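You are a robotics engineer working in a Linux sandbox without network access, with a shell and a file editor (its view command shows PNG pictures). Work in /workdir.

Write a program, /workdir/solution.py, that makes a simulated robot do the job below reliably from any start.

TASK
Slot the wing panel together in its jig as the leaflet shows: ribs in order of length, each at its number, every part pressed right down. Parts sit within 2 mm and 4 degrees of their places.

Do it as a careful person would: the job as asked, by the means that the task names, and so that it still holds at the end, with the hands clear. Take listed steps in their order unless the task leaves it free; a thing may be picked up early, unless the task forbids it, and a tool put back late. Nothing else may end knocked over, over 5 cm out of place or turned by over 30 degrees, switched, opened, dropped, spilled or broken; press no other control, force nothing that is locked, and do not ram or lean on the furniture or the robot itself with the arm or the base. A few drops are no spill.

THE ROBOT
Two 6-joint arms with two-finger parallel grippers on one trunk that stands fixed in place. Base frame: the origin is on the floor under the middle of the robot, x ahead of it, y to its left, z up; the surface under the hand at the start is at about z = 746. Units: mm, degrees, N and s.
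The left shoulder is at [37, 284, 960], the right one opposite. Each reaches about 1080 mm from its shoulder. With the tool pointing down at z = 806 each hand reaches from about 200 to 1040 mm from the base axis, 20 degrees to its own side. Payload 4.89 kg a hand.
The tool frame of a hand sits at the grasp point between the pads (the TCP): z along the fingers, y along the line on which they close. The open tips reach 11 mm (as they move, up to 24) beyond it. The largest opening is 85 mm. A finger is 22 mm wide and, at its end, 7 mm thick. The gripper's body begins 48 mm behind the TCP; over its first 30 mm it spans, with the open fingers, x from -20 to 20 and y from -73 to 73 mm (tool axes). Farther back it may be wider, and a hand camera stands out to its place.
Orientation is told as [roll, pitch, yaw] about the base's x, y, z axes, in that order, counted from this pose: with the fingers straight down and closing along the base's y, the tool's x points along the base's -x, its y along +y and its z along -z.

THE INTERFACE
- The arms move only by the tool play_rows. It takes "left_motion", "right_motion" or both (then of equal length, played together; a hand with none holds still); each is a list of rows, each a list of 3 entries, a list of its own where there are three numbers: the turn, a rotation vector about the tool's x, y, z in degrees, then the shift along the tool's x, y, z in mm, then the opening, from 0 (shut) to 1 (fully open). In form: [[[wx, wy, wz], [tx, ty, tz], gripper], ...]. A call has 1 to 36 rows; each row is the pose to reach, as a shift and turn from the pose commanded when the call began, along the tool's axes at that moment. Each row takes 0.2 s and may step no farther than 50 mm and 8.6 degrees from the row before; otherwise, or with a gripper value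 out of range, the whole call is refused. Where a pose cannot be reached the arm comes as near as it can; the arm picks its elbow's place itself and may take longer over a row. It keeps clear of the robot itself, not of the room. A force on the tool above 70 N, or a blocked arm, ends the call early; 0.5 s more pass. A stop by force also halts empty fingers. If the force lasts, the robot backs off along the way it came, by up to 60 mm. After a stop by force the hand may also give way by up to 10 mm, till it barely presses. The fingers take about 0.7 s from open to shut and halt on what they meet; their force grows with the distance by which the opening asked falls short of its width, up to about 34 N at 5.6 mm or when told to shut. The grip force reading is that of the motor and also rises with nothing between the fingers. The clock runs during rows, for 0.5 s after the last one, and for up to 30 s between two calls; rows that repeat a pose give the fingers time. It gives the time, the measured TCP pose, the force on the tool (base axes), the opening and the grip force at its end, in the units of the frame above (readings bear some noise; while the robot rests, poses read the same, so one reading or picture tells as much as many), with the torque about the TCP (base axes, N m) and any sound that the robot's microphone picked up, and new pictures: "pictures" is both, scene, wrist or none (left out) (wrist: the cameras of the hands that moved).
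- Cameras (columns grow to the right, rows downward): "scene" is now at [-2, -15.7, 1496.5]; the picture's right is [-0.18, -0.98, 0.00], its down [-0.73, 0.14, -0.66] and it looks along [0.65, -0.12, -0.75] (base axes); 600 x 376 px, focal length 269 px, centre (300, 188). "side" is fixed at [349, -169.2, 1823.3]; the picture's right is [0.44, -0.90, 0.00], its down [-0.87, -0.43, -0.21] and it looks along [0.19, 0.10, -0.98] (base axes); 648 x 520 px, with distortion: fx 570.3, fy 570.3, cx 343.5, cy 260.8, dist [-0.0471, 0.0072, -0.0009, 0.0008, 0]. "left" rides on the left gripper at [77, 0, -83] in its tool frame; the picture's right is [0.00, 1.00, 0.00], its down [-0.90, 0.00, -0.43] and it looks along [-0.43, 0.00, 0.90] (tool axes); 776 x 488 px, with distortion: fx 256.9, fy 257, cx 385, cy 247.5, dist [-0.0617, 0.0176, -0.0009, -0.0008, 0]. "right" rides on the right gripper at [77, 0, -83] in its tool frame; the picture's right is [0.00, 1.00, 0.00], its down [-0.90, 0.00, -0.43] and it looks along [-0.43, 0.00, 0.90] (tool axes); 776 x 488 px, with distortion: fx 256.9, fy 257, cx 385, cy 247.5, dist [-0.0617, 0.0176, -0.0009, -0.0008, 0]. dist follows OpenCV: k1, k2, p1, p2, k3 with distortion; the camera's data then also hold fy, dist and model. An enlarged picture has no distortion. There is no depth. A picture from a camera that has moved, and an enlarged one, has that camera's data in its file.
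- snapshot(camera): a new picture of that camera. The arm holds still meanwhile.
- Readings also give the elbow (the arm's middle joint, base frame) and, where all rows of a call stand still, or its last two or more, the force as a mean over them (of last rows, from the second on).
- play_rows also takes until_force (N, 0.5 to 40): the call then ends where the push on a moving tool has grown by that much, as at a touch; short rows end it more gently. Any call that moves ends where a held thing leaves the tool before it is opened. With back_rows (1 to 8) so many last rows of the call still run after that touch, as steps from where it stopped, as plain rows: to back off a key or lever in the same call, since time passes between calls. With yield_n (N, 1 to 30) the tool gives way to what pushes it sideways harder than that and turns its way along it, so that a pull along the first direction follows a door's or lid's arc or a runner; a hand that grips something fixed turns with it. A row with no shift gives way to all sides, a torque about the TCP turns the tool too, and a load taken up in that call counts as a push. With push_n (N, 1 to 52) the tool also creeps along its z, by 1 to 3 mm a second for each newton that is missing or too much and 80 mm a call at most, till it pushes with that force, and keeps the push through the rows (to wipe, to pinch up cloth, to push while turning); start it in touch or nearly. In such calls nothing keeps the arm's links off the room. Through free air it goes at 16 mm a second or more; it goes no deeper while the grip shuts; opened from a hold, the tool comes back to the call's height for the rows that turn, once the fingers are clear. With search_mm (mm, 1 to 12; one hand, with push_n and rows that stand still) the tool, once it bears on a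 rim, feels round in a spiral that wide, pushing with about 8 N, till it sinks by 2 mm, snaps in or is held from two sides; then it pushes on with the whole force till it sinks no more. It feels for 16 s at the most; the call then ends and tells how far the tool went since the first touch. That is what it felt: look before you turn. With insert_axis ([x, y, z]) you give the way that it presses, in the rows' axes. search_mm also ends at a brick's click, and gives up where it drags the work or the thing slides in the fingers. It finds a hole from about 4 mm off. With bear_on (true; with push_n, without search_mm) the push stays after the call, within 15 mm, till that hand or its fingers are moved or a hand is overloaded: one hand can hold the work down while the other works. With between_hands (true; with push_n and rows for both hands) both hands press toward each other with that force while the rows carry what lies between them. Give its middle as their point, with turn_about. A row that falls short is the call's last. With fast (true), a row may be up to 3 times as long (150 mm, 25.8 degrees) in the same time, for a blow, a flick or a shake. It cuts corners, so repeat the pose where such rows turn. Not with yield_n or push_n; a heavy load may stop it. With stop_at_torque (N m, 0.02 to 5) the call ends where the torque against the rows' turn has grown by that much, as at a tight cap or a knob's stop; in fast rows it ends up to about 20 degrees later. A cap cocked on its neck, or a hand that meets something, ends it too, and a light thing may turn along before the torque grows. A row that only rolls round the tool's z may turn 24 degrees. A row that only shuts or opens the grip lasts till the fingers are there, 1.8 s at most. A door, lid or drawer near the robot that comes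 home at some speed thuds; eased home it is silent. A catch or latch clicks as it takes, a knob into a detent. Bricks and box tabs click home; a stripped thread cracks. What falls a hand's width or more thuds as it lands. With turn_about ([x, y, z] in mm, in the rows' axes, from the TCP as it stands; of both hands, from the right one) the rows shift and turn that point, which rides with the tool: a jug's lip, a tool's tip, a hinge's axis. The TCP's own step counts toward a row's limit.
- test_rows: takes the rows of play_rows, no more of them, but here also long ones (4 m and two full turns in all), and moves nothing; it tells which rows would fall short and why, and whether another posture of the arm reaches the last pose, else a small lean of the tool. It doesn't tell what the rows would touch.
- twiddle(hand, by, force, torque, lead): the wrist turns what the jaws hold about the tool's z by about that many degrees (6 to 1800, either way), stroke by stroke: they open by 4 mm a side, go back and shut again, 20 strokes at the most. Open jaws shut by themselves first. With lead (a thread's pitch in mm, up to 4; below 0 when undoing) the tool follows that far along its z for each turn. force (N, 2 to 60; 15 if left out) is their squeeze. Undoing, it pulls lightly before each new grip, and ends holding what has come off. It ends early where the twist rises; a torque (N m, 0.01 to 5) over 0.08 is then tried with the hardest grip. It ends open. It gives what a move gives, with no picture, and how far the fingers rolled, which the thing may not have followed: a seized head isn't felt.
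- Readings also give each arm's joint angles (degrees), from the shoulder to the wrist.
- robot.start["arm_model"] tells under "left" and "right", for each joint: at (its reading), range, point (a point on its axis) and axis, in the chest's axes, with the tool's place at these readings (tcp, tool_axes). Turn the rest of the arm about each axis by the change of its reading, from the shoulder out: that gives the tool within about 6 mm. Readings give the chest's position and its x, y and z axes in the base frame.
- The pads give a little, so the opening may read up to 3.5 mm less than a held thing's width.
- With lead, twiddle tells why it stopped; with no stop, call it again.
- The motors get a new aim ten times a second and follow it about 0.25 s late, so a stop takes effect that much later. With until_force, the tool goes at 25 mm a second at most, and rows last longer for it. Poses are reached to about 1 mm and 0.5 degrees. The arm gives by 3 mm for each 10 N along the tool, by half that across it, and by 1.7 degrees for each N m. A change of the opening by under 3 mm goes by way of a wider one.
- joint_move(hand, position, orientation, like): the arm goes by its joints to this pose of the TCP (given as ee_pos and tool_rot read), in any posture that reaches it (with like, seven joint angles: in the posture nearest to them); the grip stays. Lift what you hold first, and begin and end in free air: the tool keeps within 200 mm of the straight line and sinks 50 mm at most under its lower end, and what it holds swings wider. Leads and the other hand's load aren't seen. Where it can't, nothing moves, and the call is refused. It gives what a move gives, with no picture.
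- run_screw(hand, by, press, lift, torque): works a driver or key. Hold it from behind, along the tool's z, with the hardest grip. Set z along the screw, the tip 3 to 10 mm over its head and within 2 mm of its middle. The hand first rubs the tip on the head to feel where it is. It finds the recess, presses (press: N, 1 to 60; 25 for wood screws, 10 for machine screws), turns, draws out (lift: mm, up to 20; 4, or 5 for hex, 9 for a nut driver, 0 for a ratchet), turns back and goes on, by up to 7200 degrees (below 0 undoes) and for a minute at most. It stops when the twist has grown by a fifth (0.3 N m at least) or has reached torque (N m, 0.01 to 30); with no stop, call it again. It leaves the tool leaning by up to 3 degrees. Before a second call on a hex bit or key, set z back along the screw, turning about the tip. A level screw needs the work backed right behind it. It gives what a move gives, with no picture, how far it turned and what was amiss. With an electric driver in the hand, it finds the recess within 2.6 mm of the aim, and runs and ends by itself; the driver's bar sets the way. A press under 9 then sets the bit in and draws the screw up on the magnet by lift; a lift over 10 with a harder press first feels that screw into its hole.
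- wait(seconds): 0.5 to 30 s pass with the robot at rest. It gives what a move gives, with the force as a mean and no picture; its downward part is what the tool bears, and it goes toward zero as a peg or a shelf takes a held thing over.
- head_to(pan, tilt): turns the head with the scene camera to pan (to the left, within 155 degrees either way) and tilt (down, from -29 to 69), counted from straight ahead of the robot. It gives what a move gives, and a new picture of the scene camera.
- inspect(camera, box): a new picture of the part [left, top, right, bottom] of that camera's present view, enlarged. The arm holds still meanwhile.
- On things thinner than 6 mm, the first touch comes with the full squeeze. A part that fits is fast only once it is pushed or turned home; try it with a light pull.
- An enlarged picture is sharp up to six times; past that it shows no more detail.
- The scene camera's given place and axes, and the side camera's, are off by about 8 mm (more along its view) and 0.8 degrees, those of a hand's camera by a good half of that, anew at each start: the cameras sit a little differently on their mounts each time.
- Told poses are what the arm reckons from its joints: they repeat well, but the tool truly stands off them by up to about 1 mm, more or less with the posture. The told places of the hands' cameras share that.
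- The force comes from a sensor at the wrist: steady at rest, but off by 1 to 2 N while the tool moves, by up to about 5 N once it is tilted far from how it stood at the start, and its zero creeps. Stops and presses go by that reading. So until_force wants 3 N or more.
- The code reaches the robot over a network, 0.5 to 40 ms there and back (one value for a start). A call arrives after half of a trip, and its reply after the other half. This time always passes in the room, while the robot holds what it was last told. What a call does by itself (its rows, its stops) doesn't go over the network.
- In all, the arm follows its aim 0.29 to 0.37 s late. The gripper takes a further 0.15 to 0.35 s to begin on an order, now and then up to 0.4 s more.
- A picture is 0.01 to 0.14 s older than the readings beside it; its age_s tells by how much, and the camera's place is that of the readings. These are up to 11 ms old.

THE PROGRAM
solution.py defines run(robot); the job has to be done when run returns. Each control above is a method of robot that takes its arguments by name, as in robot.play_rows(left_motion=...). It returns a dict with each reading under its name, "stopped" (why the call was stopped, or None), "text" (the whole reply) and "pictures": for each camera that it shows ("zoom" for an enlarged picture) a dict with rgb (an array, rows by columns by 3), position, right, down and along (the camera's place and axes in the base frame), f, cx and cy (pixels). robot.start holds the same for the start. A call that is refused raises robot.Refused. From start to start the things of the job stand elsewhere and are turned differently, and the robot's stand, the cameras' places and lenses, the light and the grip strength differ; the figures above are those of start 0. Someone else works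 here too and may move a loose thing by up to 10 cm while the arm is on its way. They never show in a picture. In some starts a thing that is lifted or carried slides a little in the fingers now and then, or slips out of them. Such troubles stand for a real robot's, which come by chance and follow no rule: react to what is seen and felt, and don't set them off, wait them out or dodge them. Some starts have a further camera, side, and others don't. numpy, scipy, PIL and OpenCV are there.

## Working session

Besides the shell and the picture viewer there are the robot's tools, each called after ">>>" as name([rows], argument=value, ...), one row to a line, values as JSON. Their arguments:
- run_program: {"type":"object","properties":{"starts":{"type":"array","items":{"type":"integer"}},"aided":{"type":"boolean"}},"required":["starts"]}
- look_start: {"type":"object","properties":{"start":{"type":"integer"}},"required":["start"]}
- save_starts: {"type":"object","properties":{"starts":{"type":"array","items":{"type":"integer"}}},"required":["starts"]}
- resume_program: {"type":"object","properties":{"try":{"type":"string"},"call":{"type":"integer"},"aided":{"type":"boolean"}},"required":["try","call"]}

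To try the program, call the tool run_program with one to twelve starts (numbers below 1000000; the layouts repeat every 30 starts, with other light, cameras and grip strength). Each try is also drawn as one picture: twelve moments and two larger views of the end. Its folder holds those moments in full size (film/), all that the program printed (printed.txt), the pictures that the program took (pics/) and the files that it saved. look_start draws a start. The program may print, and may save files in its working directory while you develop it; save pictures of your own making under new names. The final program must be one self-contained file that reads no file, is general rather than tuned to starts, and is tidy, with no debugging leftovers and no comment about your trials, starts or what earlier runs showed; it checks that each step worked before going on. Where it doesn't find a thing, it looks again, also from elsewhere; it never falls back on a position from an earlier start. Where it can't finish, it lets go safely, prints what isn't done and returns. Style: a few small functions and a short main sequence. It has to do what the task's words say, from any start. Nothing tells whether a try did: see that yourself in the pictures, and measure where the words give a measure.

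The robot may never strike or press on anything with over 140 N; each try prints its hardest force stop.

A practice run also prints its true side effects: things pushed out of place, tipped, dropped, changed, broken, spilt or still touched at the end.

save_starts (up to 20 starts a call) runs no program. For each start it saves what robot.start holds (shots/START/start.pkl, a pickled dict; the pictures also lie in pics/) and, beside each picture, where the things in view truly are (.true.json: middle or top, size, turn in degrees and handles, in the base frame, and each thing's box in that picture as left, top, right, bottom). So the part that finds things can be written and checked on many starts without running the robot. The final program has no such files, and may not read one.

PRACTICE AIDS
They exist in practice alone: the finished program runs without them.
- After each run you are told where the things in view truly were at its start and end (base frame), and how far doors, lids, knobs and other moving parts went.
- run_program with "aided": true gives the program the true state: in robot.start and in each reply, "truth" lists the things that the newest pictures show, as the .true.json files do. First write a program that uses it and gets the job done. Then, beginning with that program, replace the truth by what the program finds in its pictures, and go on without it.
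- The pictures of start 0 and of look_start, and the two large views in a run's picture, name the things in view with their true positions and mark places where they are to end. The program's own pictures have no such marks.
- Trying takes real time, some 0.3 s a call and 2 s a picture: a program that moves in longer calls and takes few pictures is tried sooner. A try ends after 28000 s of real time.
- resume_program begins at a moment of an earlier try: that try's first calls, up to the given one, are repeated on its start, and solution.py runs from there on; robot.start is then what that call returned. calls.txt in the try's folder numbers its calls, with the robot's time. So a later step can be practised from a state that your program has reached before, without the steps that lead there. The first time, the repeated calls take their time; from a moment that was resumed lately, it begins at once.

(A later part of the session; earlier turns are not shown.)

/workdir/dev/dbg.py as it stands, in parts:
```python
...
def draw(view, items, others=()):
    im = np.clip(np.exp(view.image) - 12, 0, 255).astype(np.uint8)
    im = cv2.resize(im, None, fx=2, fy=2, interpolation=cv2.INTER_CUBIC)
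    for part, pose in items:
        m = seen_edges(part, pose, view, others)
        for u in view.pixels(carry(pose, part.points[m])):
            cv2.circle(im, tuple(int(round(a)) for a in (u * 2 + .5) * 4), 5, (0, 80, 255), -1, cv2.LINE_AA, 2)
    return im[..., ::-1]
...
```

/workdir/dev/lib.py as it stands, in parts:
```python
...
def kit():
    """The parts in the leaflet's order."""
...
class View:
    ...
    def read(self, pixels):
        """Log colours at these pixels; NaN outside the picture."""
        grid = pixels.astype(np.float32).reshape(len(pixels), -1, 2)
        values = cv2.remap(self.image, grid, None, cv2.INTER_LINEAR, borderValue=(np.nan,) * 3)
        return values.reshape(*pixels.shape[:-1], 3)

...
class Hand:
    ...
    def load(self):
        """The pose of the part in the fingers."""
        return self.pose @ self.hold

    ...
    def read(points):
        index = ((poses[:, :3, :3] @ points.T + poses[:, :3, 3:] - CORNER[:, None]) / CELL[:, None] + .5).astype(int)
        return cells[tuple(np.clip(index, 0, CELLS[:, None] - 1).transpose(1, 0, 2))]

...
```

```bash
cd /workdir; sed -n 1,95p runs/042_start83/printed.txt | cut -c1-140; ls runs/042_start83 runs/042_start83/film; cat dev/show.py
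```

```text
right cal [589.9   20.46 751.99] 0.02 [-0.61  0.75 -1.97] [-0.02  1.26  0.02] [0.   0.   0.63 0.63 0.  ]
left cal [588.36  19.32 751.28] 0.08 [-2.31  3.39 -6.56] [ 0.16 -0.35  0.05] [0.   0.57 0.57 0.   0.  ]
  38   104 leading edge glance    [-0.1  -1.88  0.26 -1.87  0.04  0.09] 0.91 1.00
  FOUND rear spar 1.75 [ 120.21 -263.04    0.  ] [ 0.    0.   -0.12] [ 120.   -263.51    0.01] (0, [752.0, 765.0])
  FOUND leading edge 2.04 [ 119.75 -320.77    6.26] [92.05 -0.14  0.04] [ 119.97 -327.51    0.01] (0, [752.0, 764.0])
  40   107 main spar look         [-0.12  0.09  0.    0.    0.    0.03] 1.00 0.96
  42   109 main spar look         [-0.   -0.77  0.    0.    0.   -0.  ] 0.98 1.00
  43   111 main spar reach        [ 0.16  0.35  0.29  0.1  -0.   -0.06] 10.00 4.00 0.00
  49   121 main spar held         [-0.69  0.43  0.57  0.15  0.02  0.17] 0.95 0.95
   ways [1.42, 1.21]
  53   127 main spar down         [-0.35 -0.11  0.57  0.05  0.02 -0.01]
  54   128 main spar press        [-0.35  0.19  0.37  0.05  0.02 -0.01]
  57   131 main spar after        [ 0.42 -0.43  0.05  0.3   0.   -0.02] 0.94 0.92
  60   139 rear spar look         [-0.37 -0.2   0.    0.    0.    0.12] 0.99 0.95
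  62   141 rear spar look         [ 0.   -0.28  0.    0.    0.   -0.  ] 0.98 1.00
  63   142 rear spar reach        [-0.16  0.13  0.49  0.3  -0.2  -0.27] 5.00 4.00 0.00
  69   152 rear spar held         [-0.62  0.16  0.31  0.15 -0.07  0.24] 0.98 0.94
   ways [1.45, 1.27]
  73   158 rear spar down         [0.77 0.   0.21 0.25 0.03 0.15]
  75   161 rear spar press        [-0.43  0.25  0.01  0.35  0.03  0.15]
  78   164 rear spar after        [ 0.21 -0.35 -0.09  0.3   0.08 -0.04] 0.97 0.97
   ways [1.32, 1.2, 0.93, 1.12, 1.11, 1.4, 0.92, 1.4]
  83   173 leading edge look      [   0.51    5.43    5.13   -0.29 -118.61  135.12] 0.90 1.00
  85   177 leading edge look      [-0.   -0.6   0.02 -0.    0.   -0.  ] 0.88 1.00
  86   178 leading edge reach     [ 0.41 -0.57 -1.53  0.2  -0.04  0.17] 3.50 11.07 62.00
  92   189 leading edge held      [ -0.01  -0.35  11.49 174.     0.32  -0.4 ] 0.91 0.00
   ways [0.59, 0.71, 0.91, 0.76, 0.8, 0.61, 0.61, 0.69]
Looking again: the leading edge has to be taken anew
TROUBLE 92 real 599
 113   233 main spar check        [ 0.15  0.6   0.91  0.09  0.06 -0.15] 0.72 0.58
 113   233 rear spar check        [ 0.25  0.14  1.01  0.56 -0.09  0.01] 0.71 0.59
 113   233 leading edge check     [ 0.5  -0.29  2.25  5.44  0.1  -0.04] 0.82 0.82
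 113   233 trailing edge check    [ 0.32 -0.23  0.46  0.93 -0.03 -0.01] 0.62 0.63
 113   233 rib 1 check            [-0.15  0.08 -0.4  -0.2  -0.12  0.04] 0.93 0.69
 113   233 rib 2 check            [-0.17  0.2   0.18  0.39 -0.24 -0.06] 0.86 0.66
 113   233 rib 3 check            [-0.   -0.06  0.06 -0.2  -0.18 -0.04] 0.90 0.73
 113   233 rib 4 check            [ 0.   -0.01 -0.49 -0.51 -0.26 -0.  ] 0.91 0.73
 113   233 rib 5 check            [-0.08  0.22  0.71  0.8  -0.07 -0.2 ] 0.85 0.71
 113   233 rib 6 check            [-0.    0.34 -0.14  0.68 -0.05 -0.14] 0.89 0.77
 113   233 rib 7 check            [ 0.18 -0.05  0.45 -0.08 -0.28 -0.  ] 0.85 0.73
 113   233 rib 8 check            [-0.15  0.26  0.06  0.39 -0.18  0.19] 0.85 0.62
 113   233 rib 9 check            [ 0.05 -0.05  0.25  0.32 -0.07 -0.31] 0.89 0.76
 113   233 top spar check         [-0.09 -0.26  0.54  0.6  -0.05  0.02] 0.80 1.00
   ways [1.45, 0.98, 1.4, 1.03, 1.19, 1.2, 1.25, 1.1]
 117   244 leading edge look      [0.92 0.42 0.95 4.58 0.08 0.14] 0.95 1.00
 119   248 leading edge look      [-0.   -0.85 -0.01  0.   -0.   -0.  ] 0.96 1.00
 120   250 leading edge reach     [ 0.51  0.05 -0.62 -0.1   0.12 -0.01] 4.94 10.78 0.00
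 126   258 leading edge held      [-1.09 -0.88 -1.06  0.05 -0.03  0.  ] 0.96 1.00
   ways [1.46, 0.84, 0.88, 1.22, 0.87, 0.68, 0.88, 0.94]
 130   265 leading edge down      [-0.48 -0.81 -0.15 -0.45  0.05 -0.34]
 131   267 leading edge press     [-0.28 -1.01 -0.35 -0.45  0.05 -0.34]
 134   270 leading edge after     [-0.3  -0.33  0.46 -0.05 -0.   -0.13] 0.96 1.00
 137   277 trailing edge look     [0.23 0.23 0.   0.   0.   0.01] 1.00 1.00
 139   279 trailing edge look     [ 0.    0.48  0.    0.    0.   -0.  ] 1.00 1.00
 140   280 trailing edge reach    [ 0.02 -0.67 -0.31 -0.    0.2   0.23] 1.70 15.60 0.00
 146   291 trailing edge held     [ 0.2  -0.01  0.12 -0.    0.01  0.25] 0.99 1.00
   ways [1.49, 0.74, 0.94, 0.82]
 150   298 trailing edge down     [-0.02  0.19  0.02  0.3  -0.09 -0.32]
 151   299 trailing edge press    [ 0.08 -0.07 -0.28  0.1   0.01 -0.22]
 154   302 trailing edge after    [-0.03  0.05 -0.05  0.05 -0.   -0.07] 0.92 1.00
 157   309 rib 1 look             [-0.09  0.23  0.    0.    0.    0.07] 1.00 1.00
 159   311 rib 1 look             [ 0.   -0.06  0.    0.    0.    0.  ] 1.00 1.00
 160   314 rib 1 reach            [-0.61  0.28  0.28  0.    0.1  -0.22] 15.96 4.00 1.00
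 166   324 rib 1 held             [ 0.31 -0.37  0.6  -0.05  0.27  0.22] 0.93 0.89
 170   329 rib 1 down             [-0.4  -0.45  8.9  -0.05  0.37 -0.28]
 171   336 rib 1 search           [ 0.98  0.29 -0.13 -0.15 -1.43  0.21]
 172   338 rib 1 press            [ 1.34  0.19 -1.43 -0.15 -1.53  0.11]
 175   341 rib 1 after            [ 0.72  0.    0.69 -0.3   0.4   0.12] 0.92 0.64
 178   347 rib 2 look             [-0.6   0.18  0.    0.    0.   -0.  ] 1.00 1.00
 180   349 rib 2 look             [-0.   -0.28  0.    0.    0.   -0.  ] 1.00 1.00
 181   351 rib 2 reach            [-0.42 -0.02  0.48  0.3  -0.2   0.27] 14.97 4.00 1.00
 187   360 rib 2 held             [ 0.19  0.27  0.44  0.05  0.45 -0.14] 0.91 0.91
 191   365 rib 2 down             [-0.02 -0.66 11.34  0.15  0.25 -0.15]
 192   382 rib 2 search           [1.67 1.28 4.64 0.05 0.45 0.25]
 193   384 rib 2 down             [ 1.67  1.26  5.05 -0.15  0.65  0.35]
 194   392 rib 2 search           [ 1.72  0.97  4.85 -0.66  0.54  1.34]
 197   394 rib 2 held             [-0.55 -0.32  1.   -0.    2.78 -0.24] 0.91 0.96
 199   397 rib 2 down             [ 1.11 -0.29  8.79  0.14  0.03  0.02]
 200   403 rib 2 search           [ 1.61  0.    7.59 -0.06  0.43  0.4 ]
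 201   404 rib 2 down             [ 1.61  0.1   7.59 -0.06  0.43  0.4 ]
 202   409 rib 2 search           [ 1.63  0.65  7.19 -0.35 -0.57  0.48]
 205   410 rib 2 held             [-0.07  0.04  0.72 -0.3   0.58 -0.04] 0.97 0.85
 207   413 rib 2 down             [ 0.85 -0.25  8.91 -0.15  0.01 -0.02]
 208   419 rib 2 search           [ 1.54  0.19  7.71 -0.06  0.61  0.68]
 209   421 rib 2 down             [ 1.54  0.29  7.71 -0.06  0.61  0.68]
 210   426 rib 2 search           [ 1.45  0.54  7.31 -0.55  0.01  0.65]
 213   427 rib 2 held             [-0.19  0.03  0.46  0.    0.06  0.04] 0.93 0.85
 215   430 rib 2 down             [ 0.46 -0.17  7.57 -0.05  0.08  0.22]
 216   436 rib 2 search           [ 1.51  0.03  6.17 -0.06  0.38  0.52]
 217   438 rib 2 down             [ 1.51  0.03  6.27 -0.06  0.38  0.52]
 218   443 rib 2 search           [ 1.37  0.53  5.57 -0.65 -0.13  0.88]
 221   444 rib 2 held             [-0.26  0.27  0.18  0.2   3.11 -0.08] 0.94 0.93
Looking again: the rib 2 does not go into its slots
TROUBLE 221 real 1058
 241   481 main spar check        [-0.19  0.24  0.66  1.07 -0.02 -0.11] 0.70 0.54
runs/042_start83:
calls.txt
film
film.png
pics
printed.txt
solution.py
views.pkl

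runs/042_start83/film:
00_0s.png
01_30s.png
02_111s.png
03_139s.png
04_177s.png
05_225s.png
06_324s.png
07_403s.png
08_505s.png
09_632s.png
10_891s.png
11_1018s.png
import sys
exec(open('/workdir/dev/lib.py').read()); exec(open('/workdir/dev/dbg.py').read())
L=load('/workdir/runs/'+sys.argv[1]); K={p.name:p for p in kit()}
ims=[]
for pat in sys.argv[2:]:
    for i,e in enumerate(L):
        if e['tag']==pat or str(i)==pat:
            n=[k for k in K if e['tag'].startswith(k)]
            for v in e['views']:
                im=draw(v,[(K[n[0]],e['pose'])] if n and e.get('pose') is not None else [])
                im=cv2.resize(im,(776,488),interpolation=cv2.INTER_AREA); cv2.putText(im,f"{i} {e['tag']}",(5,20),0,.7,(0,255,255),2); ims.append(im)
if len(ims)%2: ims.append(ims[0]*0)
cv2.imwrite('/workdir/pics/s.png',np.vstack([np.hstack(ims[i:i+2]) for i in range(0,len(ims),2)]))
```

View /workdir/runs/042_start83/film.png

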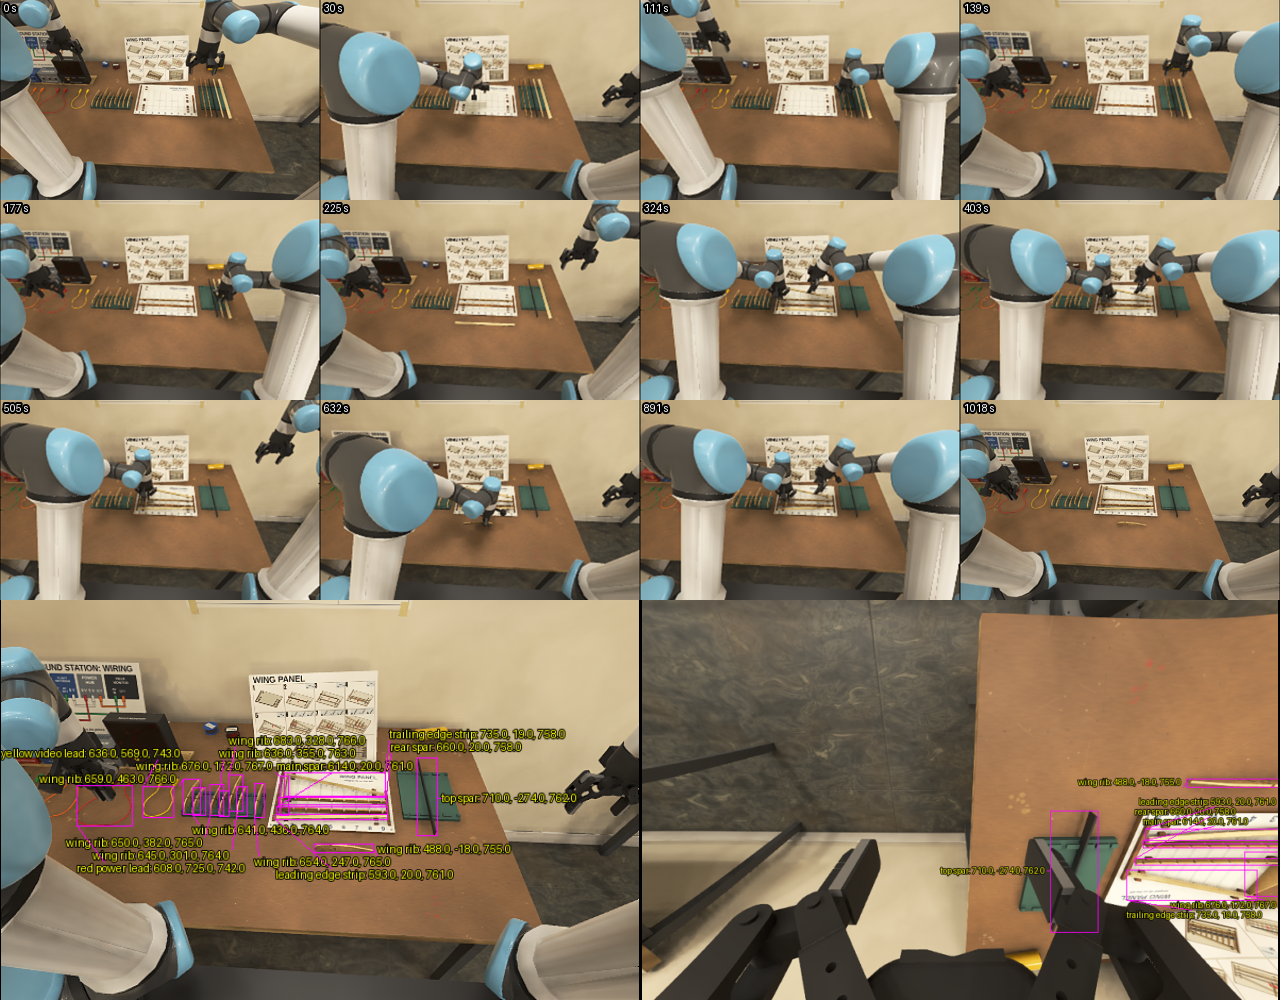

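```bash
cd /workdir; python dev/show.py 042_start83 "leading edge after" "trailing edge after" "rib 1 after"; cp pics/s.png pics/s1.png; python - <<'E'
import pickle
L=pickle.load(open('/workdir/runs/042_start83/views.pkl','rb'))
for i,e in enumerate(L):
    t=e.get('truth')
    s=''
    if isinstance(t,list):
        s=[(a['name'][:4],a['centre'],a['yaw'],a.get('tilt')) for a in t if 'edge' in a['name']]
    print(i,e['tag'],e.get('n'),s)
E
```

```text
0 leading edge glance 38 [('lead', [710.0, -307.0, 758.0], 0.0, 0), ('trai', [710.0, -346.0, 756.0], 0.0, 0)]
1 hands None 
2 survey 38 
3 main spar look 40 [('lead', [710.0, -307.0, 758.0], 0.0, 0), ('trai', [710.0, -346.0, 756.0], 0.0, 0)]
4 main spar look 42 [('lead', [710.0, -307.0, 758.0], 0.0, 0), ('trai', [710.0, -346.0, 756.0], 0.0, 0)]
5 main spar held 49 [('lead', [710.0, -307.0, 758.0], 0.0, 0), ('trai', [710.0, -346.0, 756.0], 0.0, 0)]
6 main spar after 57 [('lead', [710.0, -307.0, 758.0], 0.0, 0), ('trai', [710.0, -346.0, 756.0], 0.0, 0)]
7 rear spar look 60 [('lead', [710.0, -307.0, 758.0], 0.0, 0), ('trai', [710.0, -346.0, 756.0], 0.0, 0)]
8 rear spar look 62 [('lead', [710.0, -307.0, 758.0], 0.0, 0), ('trai', [710.0, -346.0, 756.0], 0.0, 0)]
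9 rear spar held 69 [('lead', [710.0, -307.0, 758.0], 0.0, 0), ('trai', [710.0, -346.0, 756.0], 0.0, 0)]
10 rear spar after 78 [('lead', [710.0, -307.0, 758.0], 0.0, 0), ('trai', [710.0, -346.0, 756.0], 0.0, 0)]
11 leading edge look 83 [('lead', [710.0, -307.0, 758.0], 0.0, 0), ('trai', [710.0, -346.0, 756.0], 0.0, 0)]
12 leading edge look 85 [('lead', [710.0, -307.0, 758.0], 0.0, 0), ('trai', [710.0, -346.0, 756.0], 0.0, 0)]
13 leading edge held 92 [('lead', [582.0, 18.0, 890.0], 0.0, 45), ('trai', [710.0, -346.0, 756.0], 0.0, 0)]
14 state 92 
15 hands None 
16 survey 113 
17 leading edge look 117 [('lead', [491.0, 21.0, 746.0], -90.0, 0), ('trai', [710.0, -346.0, 756.0], 0.0, 0)]
18 leading edge look 119 [('lead', [491.0, 21.0, 746.0], -90.0, 0), ('trai', [710.0, -346.0, 756.0], 0.0, 0)]
19 leading edge held 126 [('lead', [585.0, 18.0, 771.0], -90.0, 0), ('trai', [710.0, -346.0, 756.0], 0.0, 0)]
20 leading edge after 134 [('lead', [585.0, 19.0, 758.0], -90.0, 0), ('trai', [710.0, -346.0, 756.0], 0.0, 0)]
21 trailing edge look 137 [('lead', [585.0, 19.0, 758.0], -90.0, 0), ('trai', [710.0, -346.0, 756.0], 0.0, 0)]
22 trailing edge look 139 [('lead', [585.0, 19.0, 758.0], -90.0, 0), ('trai', [710.0, -346.0, 756.0], 0.0, 0)]
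23 trailing edge held 146 [('lead', [585.0, 19.0, 758.0], -90.0, 0), ('trai', [736.0, 20.0, 770.0], -103.0, 0)]
24 trailing edge after 154 [('lead', [585.0, 19.0, 758.0], -90.0, 0), ('trai', [734.0, 20.0, 756.0], -103.0, 0)]
25 rib 1 look 157 [('lead', [585.0, 19.0, 758.0], -90.0, 0), ('trai', [734.0, 20.0, 756.0], -103.0, 0)]
26 rib 1 look 159 [('lead', [585.0, 19.0, 758.0], -90.0, 0), ('trai', [734.0, 20.0, 756.0], -103.0, 0)]
27 rib 1 held 166 [('lead', [585.0, 19.0, 758.0], -90.0, 0), ('trai', [734.0, 20.0, 756.0], -103.0, 0)]
28 rib 1 after 175 [('lead', [600.0, 20.0, 769.0], -84.0, 62), ('trai', [734.0, 20.0, 756.0], -103.0, 0)]
29 rib 2 look 178 [('lead', [600.0, 20.0, 769.0], -84.0, 62), ('trai', [734.0, 20.0, 756.0], -103.0, 0)]
30 rib 2 look 180 [('lead', [600.0, 20.0, 769.0], -84.0, 62), ('trai', [734.0, 20.0, 756.0], -103.0, 0)]
31 rib 2 held 187 [('lead', [600.0, 20.0, 769.0], -84.0, 62), ('trai', [734.0, 20.0, 756.0], -103.0, 0)]
32 rib 2 held 197 [('lead', [593.0, 20.0, 761.0], -86.0, 55), ('trai', [734.0, 20.0, 756.0], -103.0, 0)]
33 rib 2 held 205 [('lead', [593.0, 20.0, 761.0], -86.0, 58), ('trai', [734.0, 20.0, 756.0], -103.0, 0)]
34 rib 2 held 213 [('lead', [593.0, 20.0, 761.0], -86.0, 59), ('trai', [734.0, 20.0, 756.0], -103.0, 0)]
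35 rib 2 held 221 [('lead', [593.0, 20.0, 761.0], -86.0, 58), ('trai', [734.0, 20.0, 756.0], -103.0, 0)]
36 state 221 
37 hands None 
38 survey 241 
39 rib 2 look 245 [('lead', [593.0, 20.0, 761.0], -86.0, 58), ('trai', [734.0, 20.0, 756.0], -103.0, 0)]
40 rib 2 look 247 [('lead', [593.0, 20.0, 761.0], -86.0, 58), ('trai', [734.0, 20.0, 756.0], -103.0, 0)]
41 rib 2 held 254 [('lead', [593.0, 20.0, 761.0], -86.0, 58), ('trai', [734.0, 20.0, 756.0], -103.0, 0)]
42 rib 2 held 264 [('lead', [593.0, 20.0, 761.0], -86.0, 52), ('trai', [734.0, 20.0, 756.0], -103.0, 0)]
43 rib 2 held 274 [('lead', [594.0, 20.0, 761.0], -87.0, 50), ('trai', [734.0, 20.0, 757.0], -103.0, 6)]
44 rib 2 held 282 [('lead', [593.0, 20.0, 761.0], -86.0, 58), ('trai', [734.0, 20.0, 756.0], -103.0, 2)]
45 rib 2 held 290 [('lead', [593.0, 20.0, 761.0], -86.0, 58), ('trai', [734.0, 20.0, 756.0], -103.0, 0)]
46 state 290 
47 rear spar after 313 [('lead', [593.0, 20.0, 761.0], -86.0, 58), ('trai', [734.0, 20.0, 756.0], -103.0, 0)]
48 leading edge after 315 [('lead', [593.0, 20.0, 761.0], -86.0, 58), ('trai', [734.0, 20.0, 756.0], -103.0, 0)]
49 hands None 
50 survey 315 
51 rib 2 look 319 [('lead', [593.0, 20.0, 761.0], -86.0, 58), ('trai', [734.0, 20.0, 756.0], -103.0, 0)]
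52 rib 2 look 321 [('lead', [593.0, 20.0, 761.0], -86.0, 58), ('trai', [734.0, 20.0, 756.0], -103.0, 0)]
53 rib 2 held 328 [('lead', [593.0, 20.0, 761.0], -86.0, 58), ('trai', [734.0, 20.0, 756.0], -103.0, 0)]
54 rib 2 held 336 [('lead', [593.0, 20.0, 761.0], -86.0, 57), ('trai', [734.0, 19.0, 756.0], -103.0, 0)]
55 rib 2 held 346 [('lead', [594.0, 19.0, 761.0], -87.0, 49), ('trai', [734.0, 20.0, 756.0], -103.0, 0)]
56 rib 2 held 356 [('lead', [593.0, 20.0, 761.0], -86.0, 48), ('trai', [734.0, 20.0, 756.0], -103.0, 0)]
57 rib 2 held 366 [('lead', [593.0, 20.0, 761.0], -86.0, 62), ('trai', [734.0, 20.0, 756.0], -103.0, 0)]
58 state 366 
59 rear spar after 389 [('lead', [593.0, 20.0, 761.0], -86.0, 62), ('trai', [734.0, 20.0, 756.0], -103.0, 0)]
60 leading edge after 391 [('lead', [593.0, 20.0, 761.0], -86.0, 62), ('trai', [734.0, 20.0, 756.0], -103.0, 0)]
61 hands None 
62 survey 391 
63 rib 2 look 395 [('lead', [593.0, 20.0, 761.0], -86.0, 62), ('trai', [734.0, 20.0, 756.0], -103.0, 0)]
64 rib 2 look 397 [('lead', [593.0, 20.0, 761.0], -86.0, 62), ('trai', [734.0, 20.0, 756.0], -103.0, 0)]
65 rib 2 held 404 [('lead', [593.0, 20.0, 761.0], -86.0, 62), ('trai', [734.0, 20.0, 756.0], -103.0, 0)]
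66 rib 2 held 414 [('lead', [593.0, 20.0, 761.0], -86.0, 55), ('trai', [734.0, 20.0, 756.0], -103.0, 0)]
67 rib 2 held 424 [('lead', [593.0, 19.0, 761.0], -86.0, 47), ('trai', [734.0, 20.0, 756.0], -103.0, 0)]
68 rib 2 held 432 [('lead', [593.0, 20.0, 761.0], -86.0, 60), ('trai', [734.0, 20.0, 756.0], -103.0, 0)]
69 rib 2 held 442 [('lead', [593.0, 20.0, 761.0], -86.0, 59), ('trai', [735.0, 19.0, 758.0], -103.0, 18)]
70 state 442 
```

View /workdir/pics/s1.png

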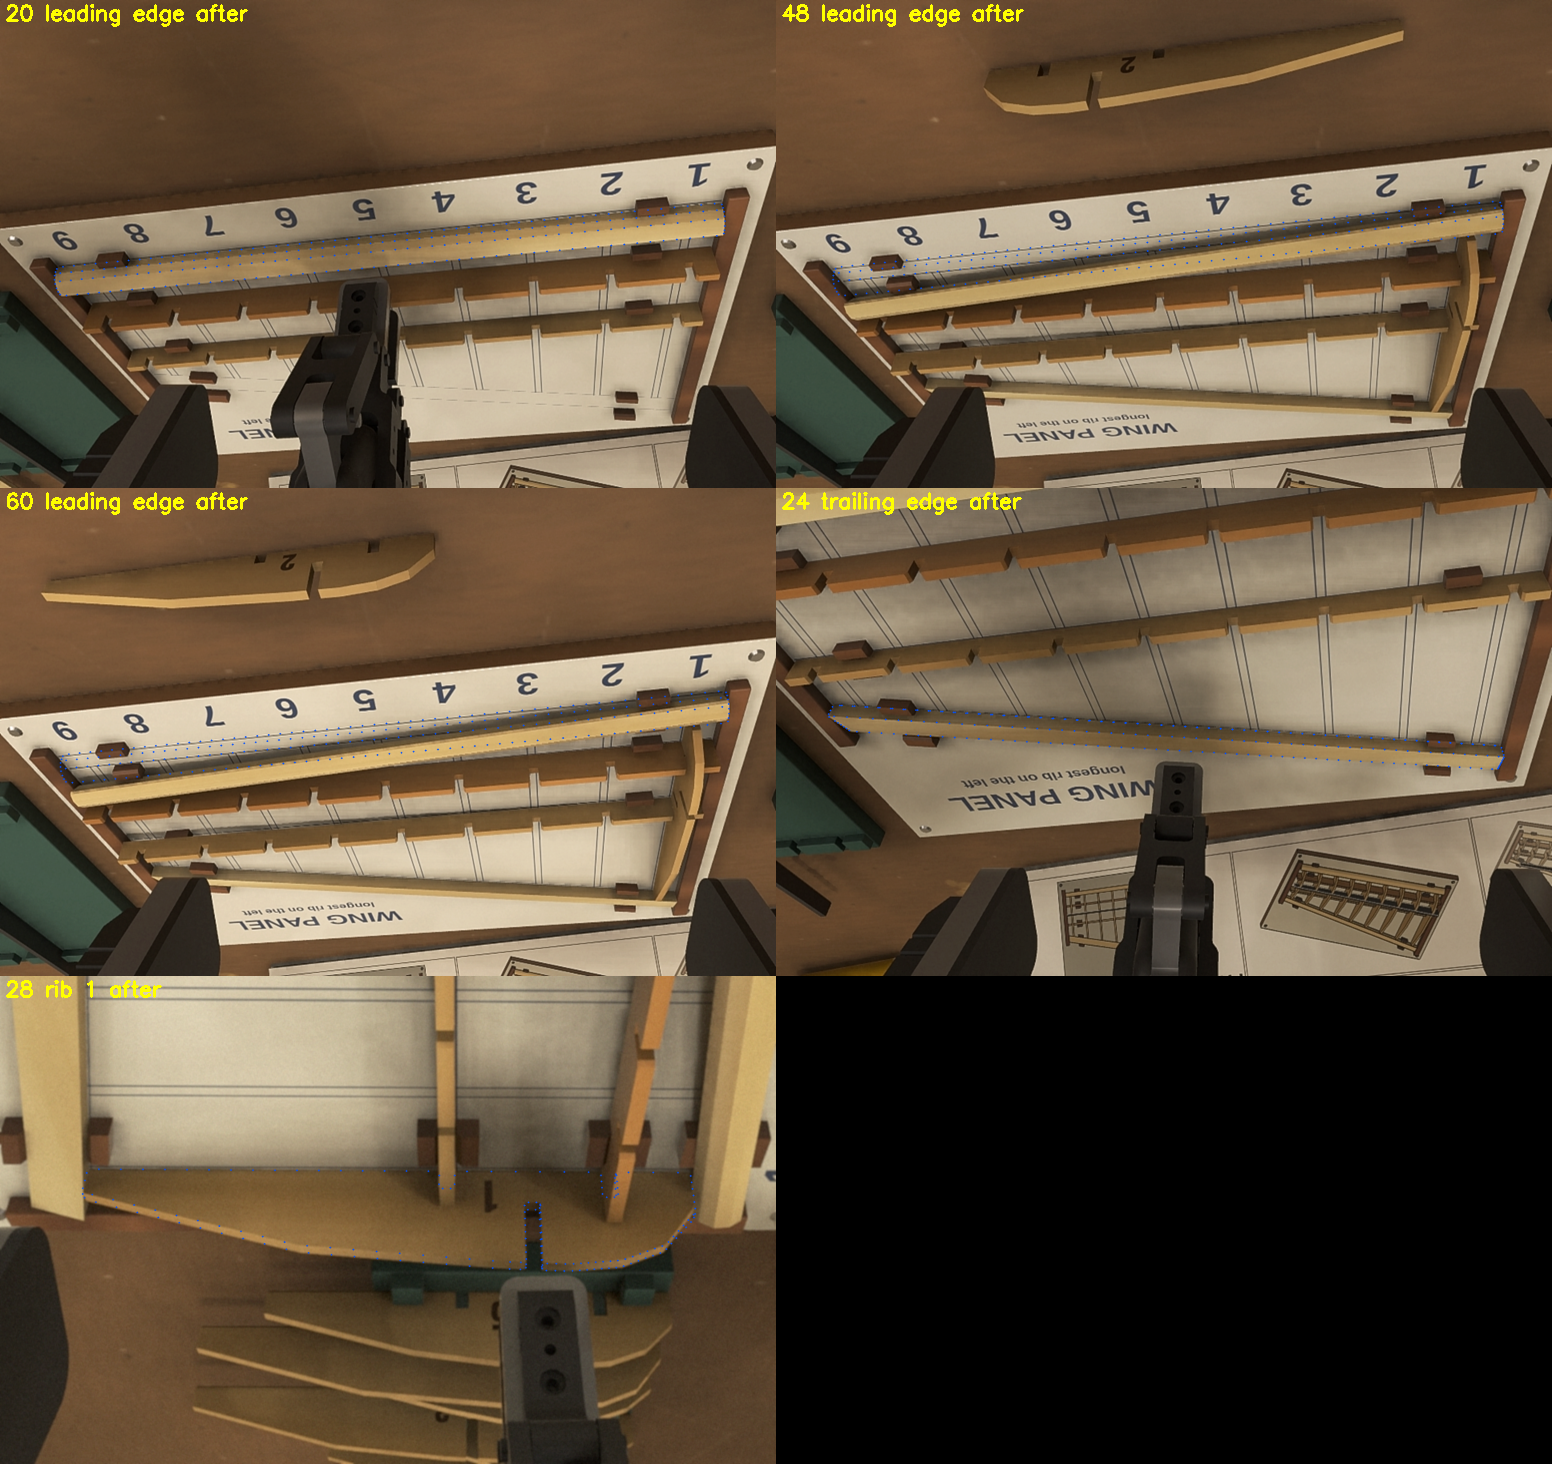

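```bash
cd /workdir; cat > dev/stat.py <<'E'
import glob,re,sys,numpy as np
np.set_printoptions(precision=2,suppress=True,linewidth=170)
rows=[]
for f in sorted(sum((glob.glob(p+'/printed.txt') for p in sys.argv[1:]),[])):
    cur={}; out=[]
    for l in open(f):
        m=re.match(r'\s*(\d+)\s+(\d+) rib (\d) (held|down|search|press|after)\s+\[(.*)\](.*)',l)
        if not m: continue
        k=int(m[3]); v=np.array(m[5].split(),float); cur.setdefault(k,[]).append((m[4],v))
    for k,c in cur.items():
        d=[v for t,v in c if t=='down']; p=[v for t,v in c if t=='press']; s=[v for t,v in c if t=='search']
        if d and p: rows.append((k,d[0][0],d[0][1],d[0][2],p[0][0],p[0][1],len(s))); out.append('%d:%+.1f%s'%(k,p[0][0],'*'*len(s) if len(s) else ' '))
    if out: print(f[5:20].ljust(16),' '.join(o.ljust(8) for o in out))
R=np.array(rows)
for k in range(1,10):
    r=R[R[:,0]==k]; print(k,len(r),'press x mean/sd',r[:,4].mean().round(2),r[:,4].std().round(2),'y',r[:,5].mean().round(2),r[:,5].std().round(2),'searched',(r[:,6]>0).mean().round(2))
print('first stop heights',np.histogram(R[:,3],np.arange(-2,22,1))[0])
E
python dev/stat.py 'runs/02*' 'runs/03*' 'runs/04*'
```

```text
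020_start10/pri  1:+1.1*  2:+0.9*  3:+0.2   4:+0.6   5:+1.3*  6:+0.5** 7:+1.7*  8:+0.7   9:+0.3* 
020_start19/pri  1:-0.3*  2:+0.3   3:+0.9   4:+0.2*  5:+0.7   6:-0.0   7:+0.6   8:+0.6   9:-0.4* 
020_start22/pri  1:-0.4** 2:-0.0   3:+0.3   4:+0.6   5:+0.8*  6:-0.5*  7:-0.3*  8:-0.3*  9:-0.0  
020_start23/pri  1:+0.9*  2:+0.3   3:-0.6*  4:+0.2   5:-0.1*  6:+1.2*  7:+0.6   8:-0.9*  9:+0.6  
020_start27/pri  1:+0.4   2:+0.3*  3:+0.7   4:+0.5   5:+1.2*  6:+0.4   7:+0.8   8:+0.0   9:+0.3  
020_start8/prin  1:-0.4   2:+0.1   3:+0.4   4:+0.5*  5:+0.1   6:-0.2*  7:-0.1*  8:+1.4*  9:-0.1  
023_start1/prin  1:+0.3*  2:+0.0   3:+0.1   4:+0.1   5:-0.8*  6:+0.8*  7:-0.5*  8:+0.6*  9:-0.1  
024_start14/pri  1:+0.5   2:+0.4   3:+0.6*  4:+0.5   5:+0.2   6:+0.5   7:+0.8   8:+0.3   9:+0.1* 
026_start5/prin  1:-0.4*  2:+0.2   3:-0.7* 
028_start5/prin  4:+0.2   5:+0.2   6:-0.3*  7:-0.3  
030_start13/pri  1:+0.4   2:+0.5*  3:+0.1   4:+1.0*  5:+0.5   6:-0.6*  7:+0.4*  8:+0.6*  9:+0.3  
030_start49/pri  1:+0.8*  2:+0.6*  3:+0.4   4:-0.8*  5:+0.1   6:+0.0   7:-0.1   8:+0.1   9:+0.4  
031_start34/pri  1:-0.3*  2:+0.3   3:+0.5*  4:-0.4*  5:+0.5   6:-0.1   7:-0.1   8:+0.5   9:+1.1* 
031_start46/pri  1:+0.2   2:+0.6   3:-0.4*  4:+0.3   5:-0.0   6:-0.3*  7:+0.6*  8:+1.3*  9:-0.3* 
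031_start57/pri  1:-0.2   2:-0.1   3:+0.1*  4:+0.1   5:+0.3   6:-0.8*  7:+0.1   8:+0.8*  9:+0.2* 
042_start220/pr  1:-1.8*** 2:+0.3   3:+0.6   4:+0.5   5:+0.6   6:+0.1   7:+0.5   8:+0.4*  9:-0.1  
042_start237/pr  1:+0.2   2:+0.5   3:+0.3   4:+0.8   5:-0.0*  6:+0.6*  7:+0.2   8:+0.2*  9:+0.7* 
042_start239/pr  1:-0.1   2:+0.8   3:-0.1*  4:+0.2   5:+0.1*  6:+0.1   7:+0.2   8:+1.2*  9:-1.2* 
042_start248/pr  1:+0.2*  2:+0.4   3:-0.7** 4:+0.1*  5:+0.4   6:+0.2*  7:+0.8*  8:+0.4   9:+0.3* 
042_start259/pr  1:+0.4   2:+1.1*  3:+0.5*  4:+0.7*  5:+0.5*  6:+0.9*  7:+0.5*  8:-0.4*  9:+0.3  
042_start266/pr  1:+0.7   2:-0.1*  3:+0.6   4:+0.1   5:+0.3*  6:+1.1*  7:-0.8*  8:+0.7   9:+0.9* 
042_start74/pri  1:-0.2** 2:+1.1*  3:+0.8*  4:+0.7   5:+0.8*  6:+0.8*  7:+0.8   8:+1.0*  9:+1.2* 
042_start83/pri  1:+1.3* 
1 22 press x mean/sd 0.15 0.65 y -0.04 0.51 searched 0.55
2 21 press x mean/sd 0.41 0.34 y -0.06 0.48 searched 0.33
3 21 press x mean/sd 0.21 0.47 y -0.4 0.41 searched 0.48
4 21 press x mean/sd 0.32 0.39 y -0.18 0.49 searched 0.33
5 21 press x mean/sd 0.37 0.46 y -0.19 0.41 searched 0.48
6 21 press x mean/sd 0.21 0.56 y -0.23 0.53 searched 0.67
7 21 press x mean/sd 0.32 0.55 y -0.25 0.5 searched 0.43
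8 20 press x mean/sd 0.47 0.55 y -0.12 0.39 searched 0.6
9 20 press x mean/sd 0.22 0.53 y -0.08 0.38 searched 0.55
first stop heights [ 1 58 35  3  0  0  2  9  4 10 53 10  2  0  0  0  0  1  0  0  0  0  0]
```

```bash
cd /workdir; python - <<'E'
exec(open('/workdir/dev/lib.py').read()); exec(open('/workdir/dev/dbg.py').read())
L=load('/workdir/runs/042_start237')
e=[e for e in L if e['tag']=='survey'][0]
ims=[np.clip(np.exp(v.image)-12,0,255).astype(np.uint8)[...,::-1] for v in e['views'][:4]]
g=[e for e in L if e['tag']=='top spar glance'][0]
K={p.name:p for p in kit()}
ims.append(cv2.resize(draw(g['views'][0],[(K['top spar'],g['pose'])]),ims[0].shape[1::-1]))
g=[e for e in L if e['tag']=='top spar look'][0]
ims.append(cv2.resize(draw(g['views'][0],[(K['top spar'],g['pose'])]),ims[0].shape[1::-1]))
cv2.imwrite('/workdir/pics/s.png',np.vstack([np.hstack(ims[i:i+2]) for i in range(0,len(ims),2)]))
E
```

```text
(no output)
```

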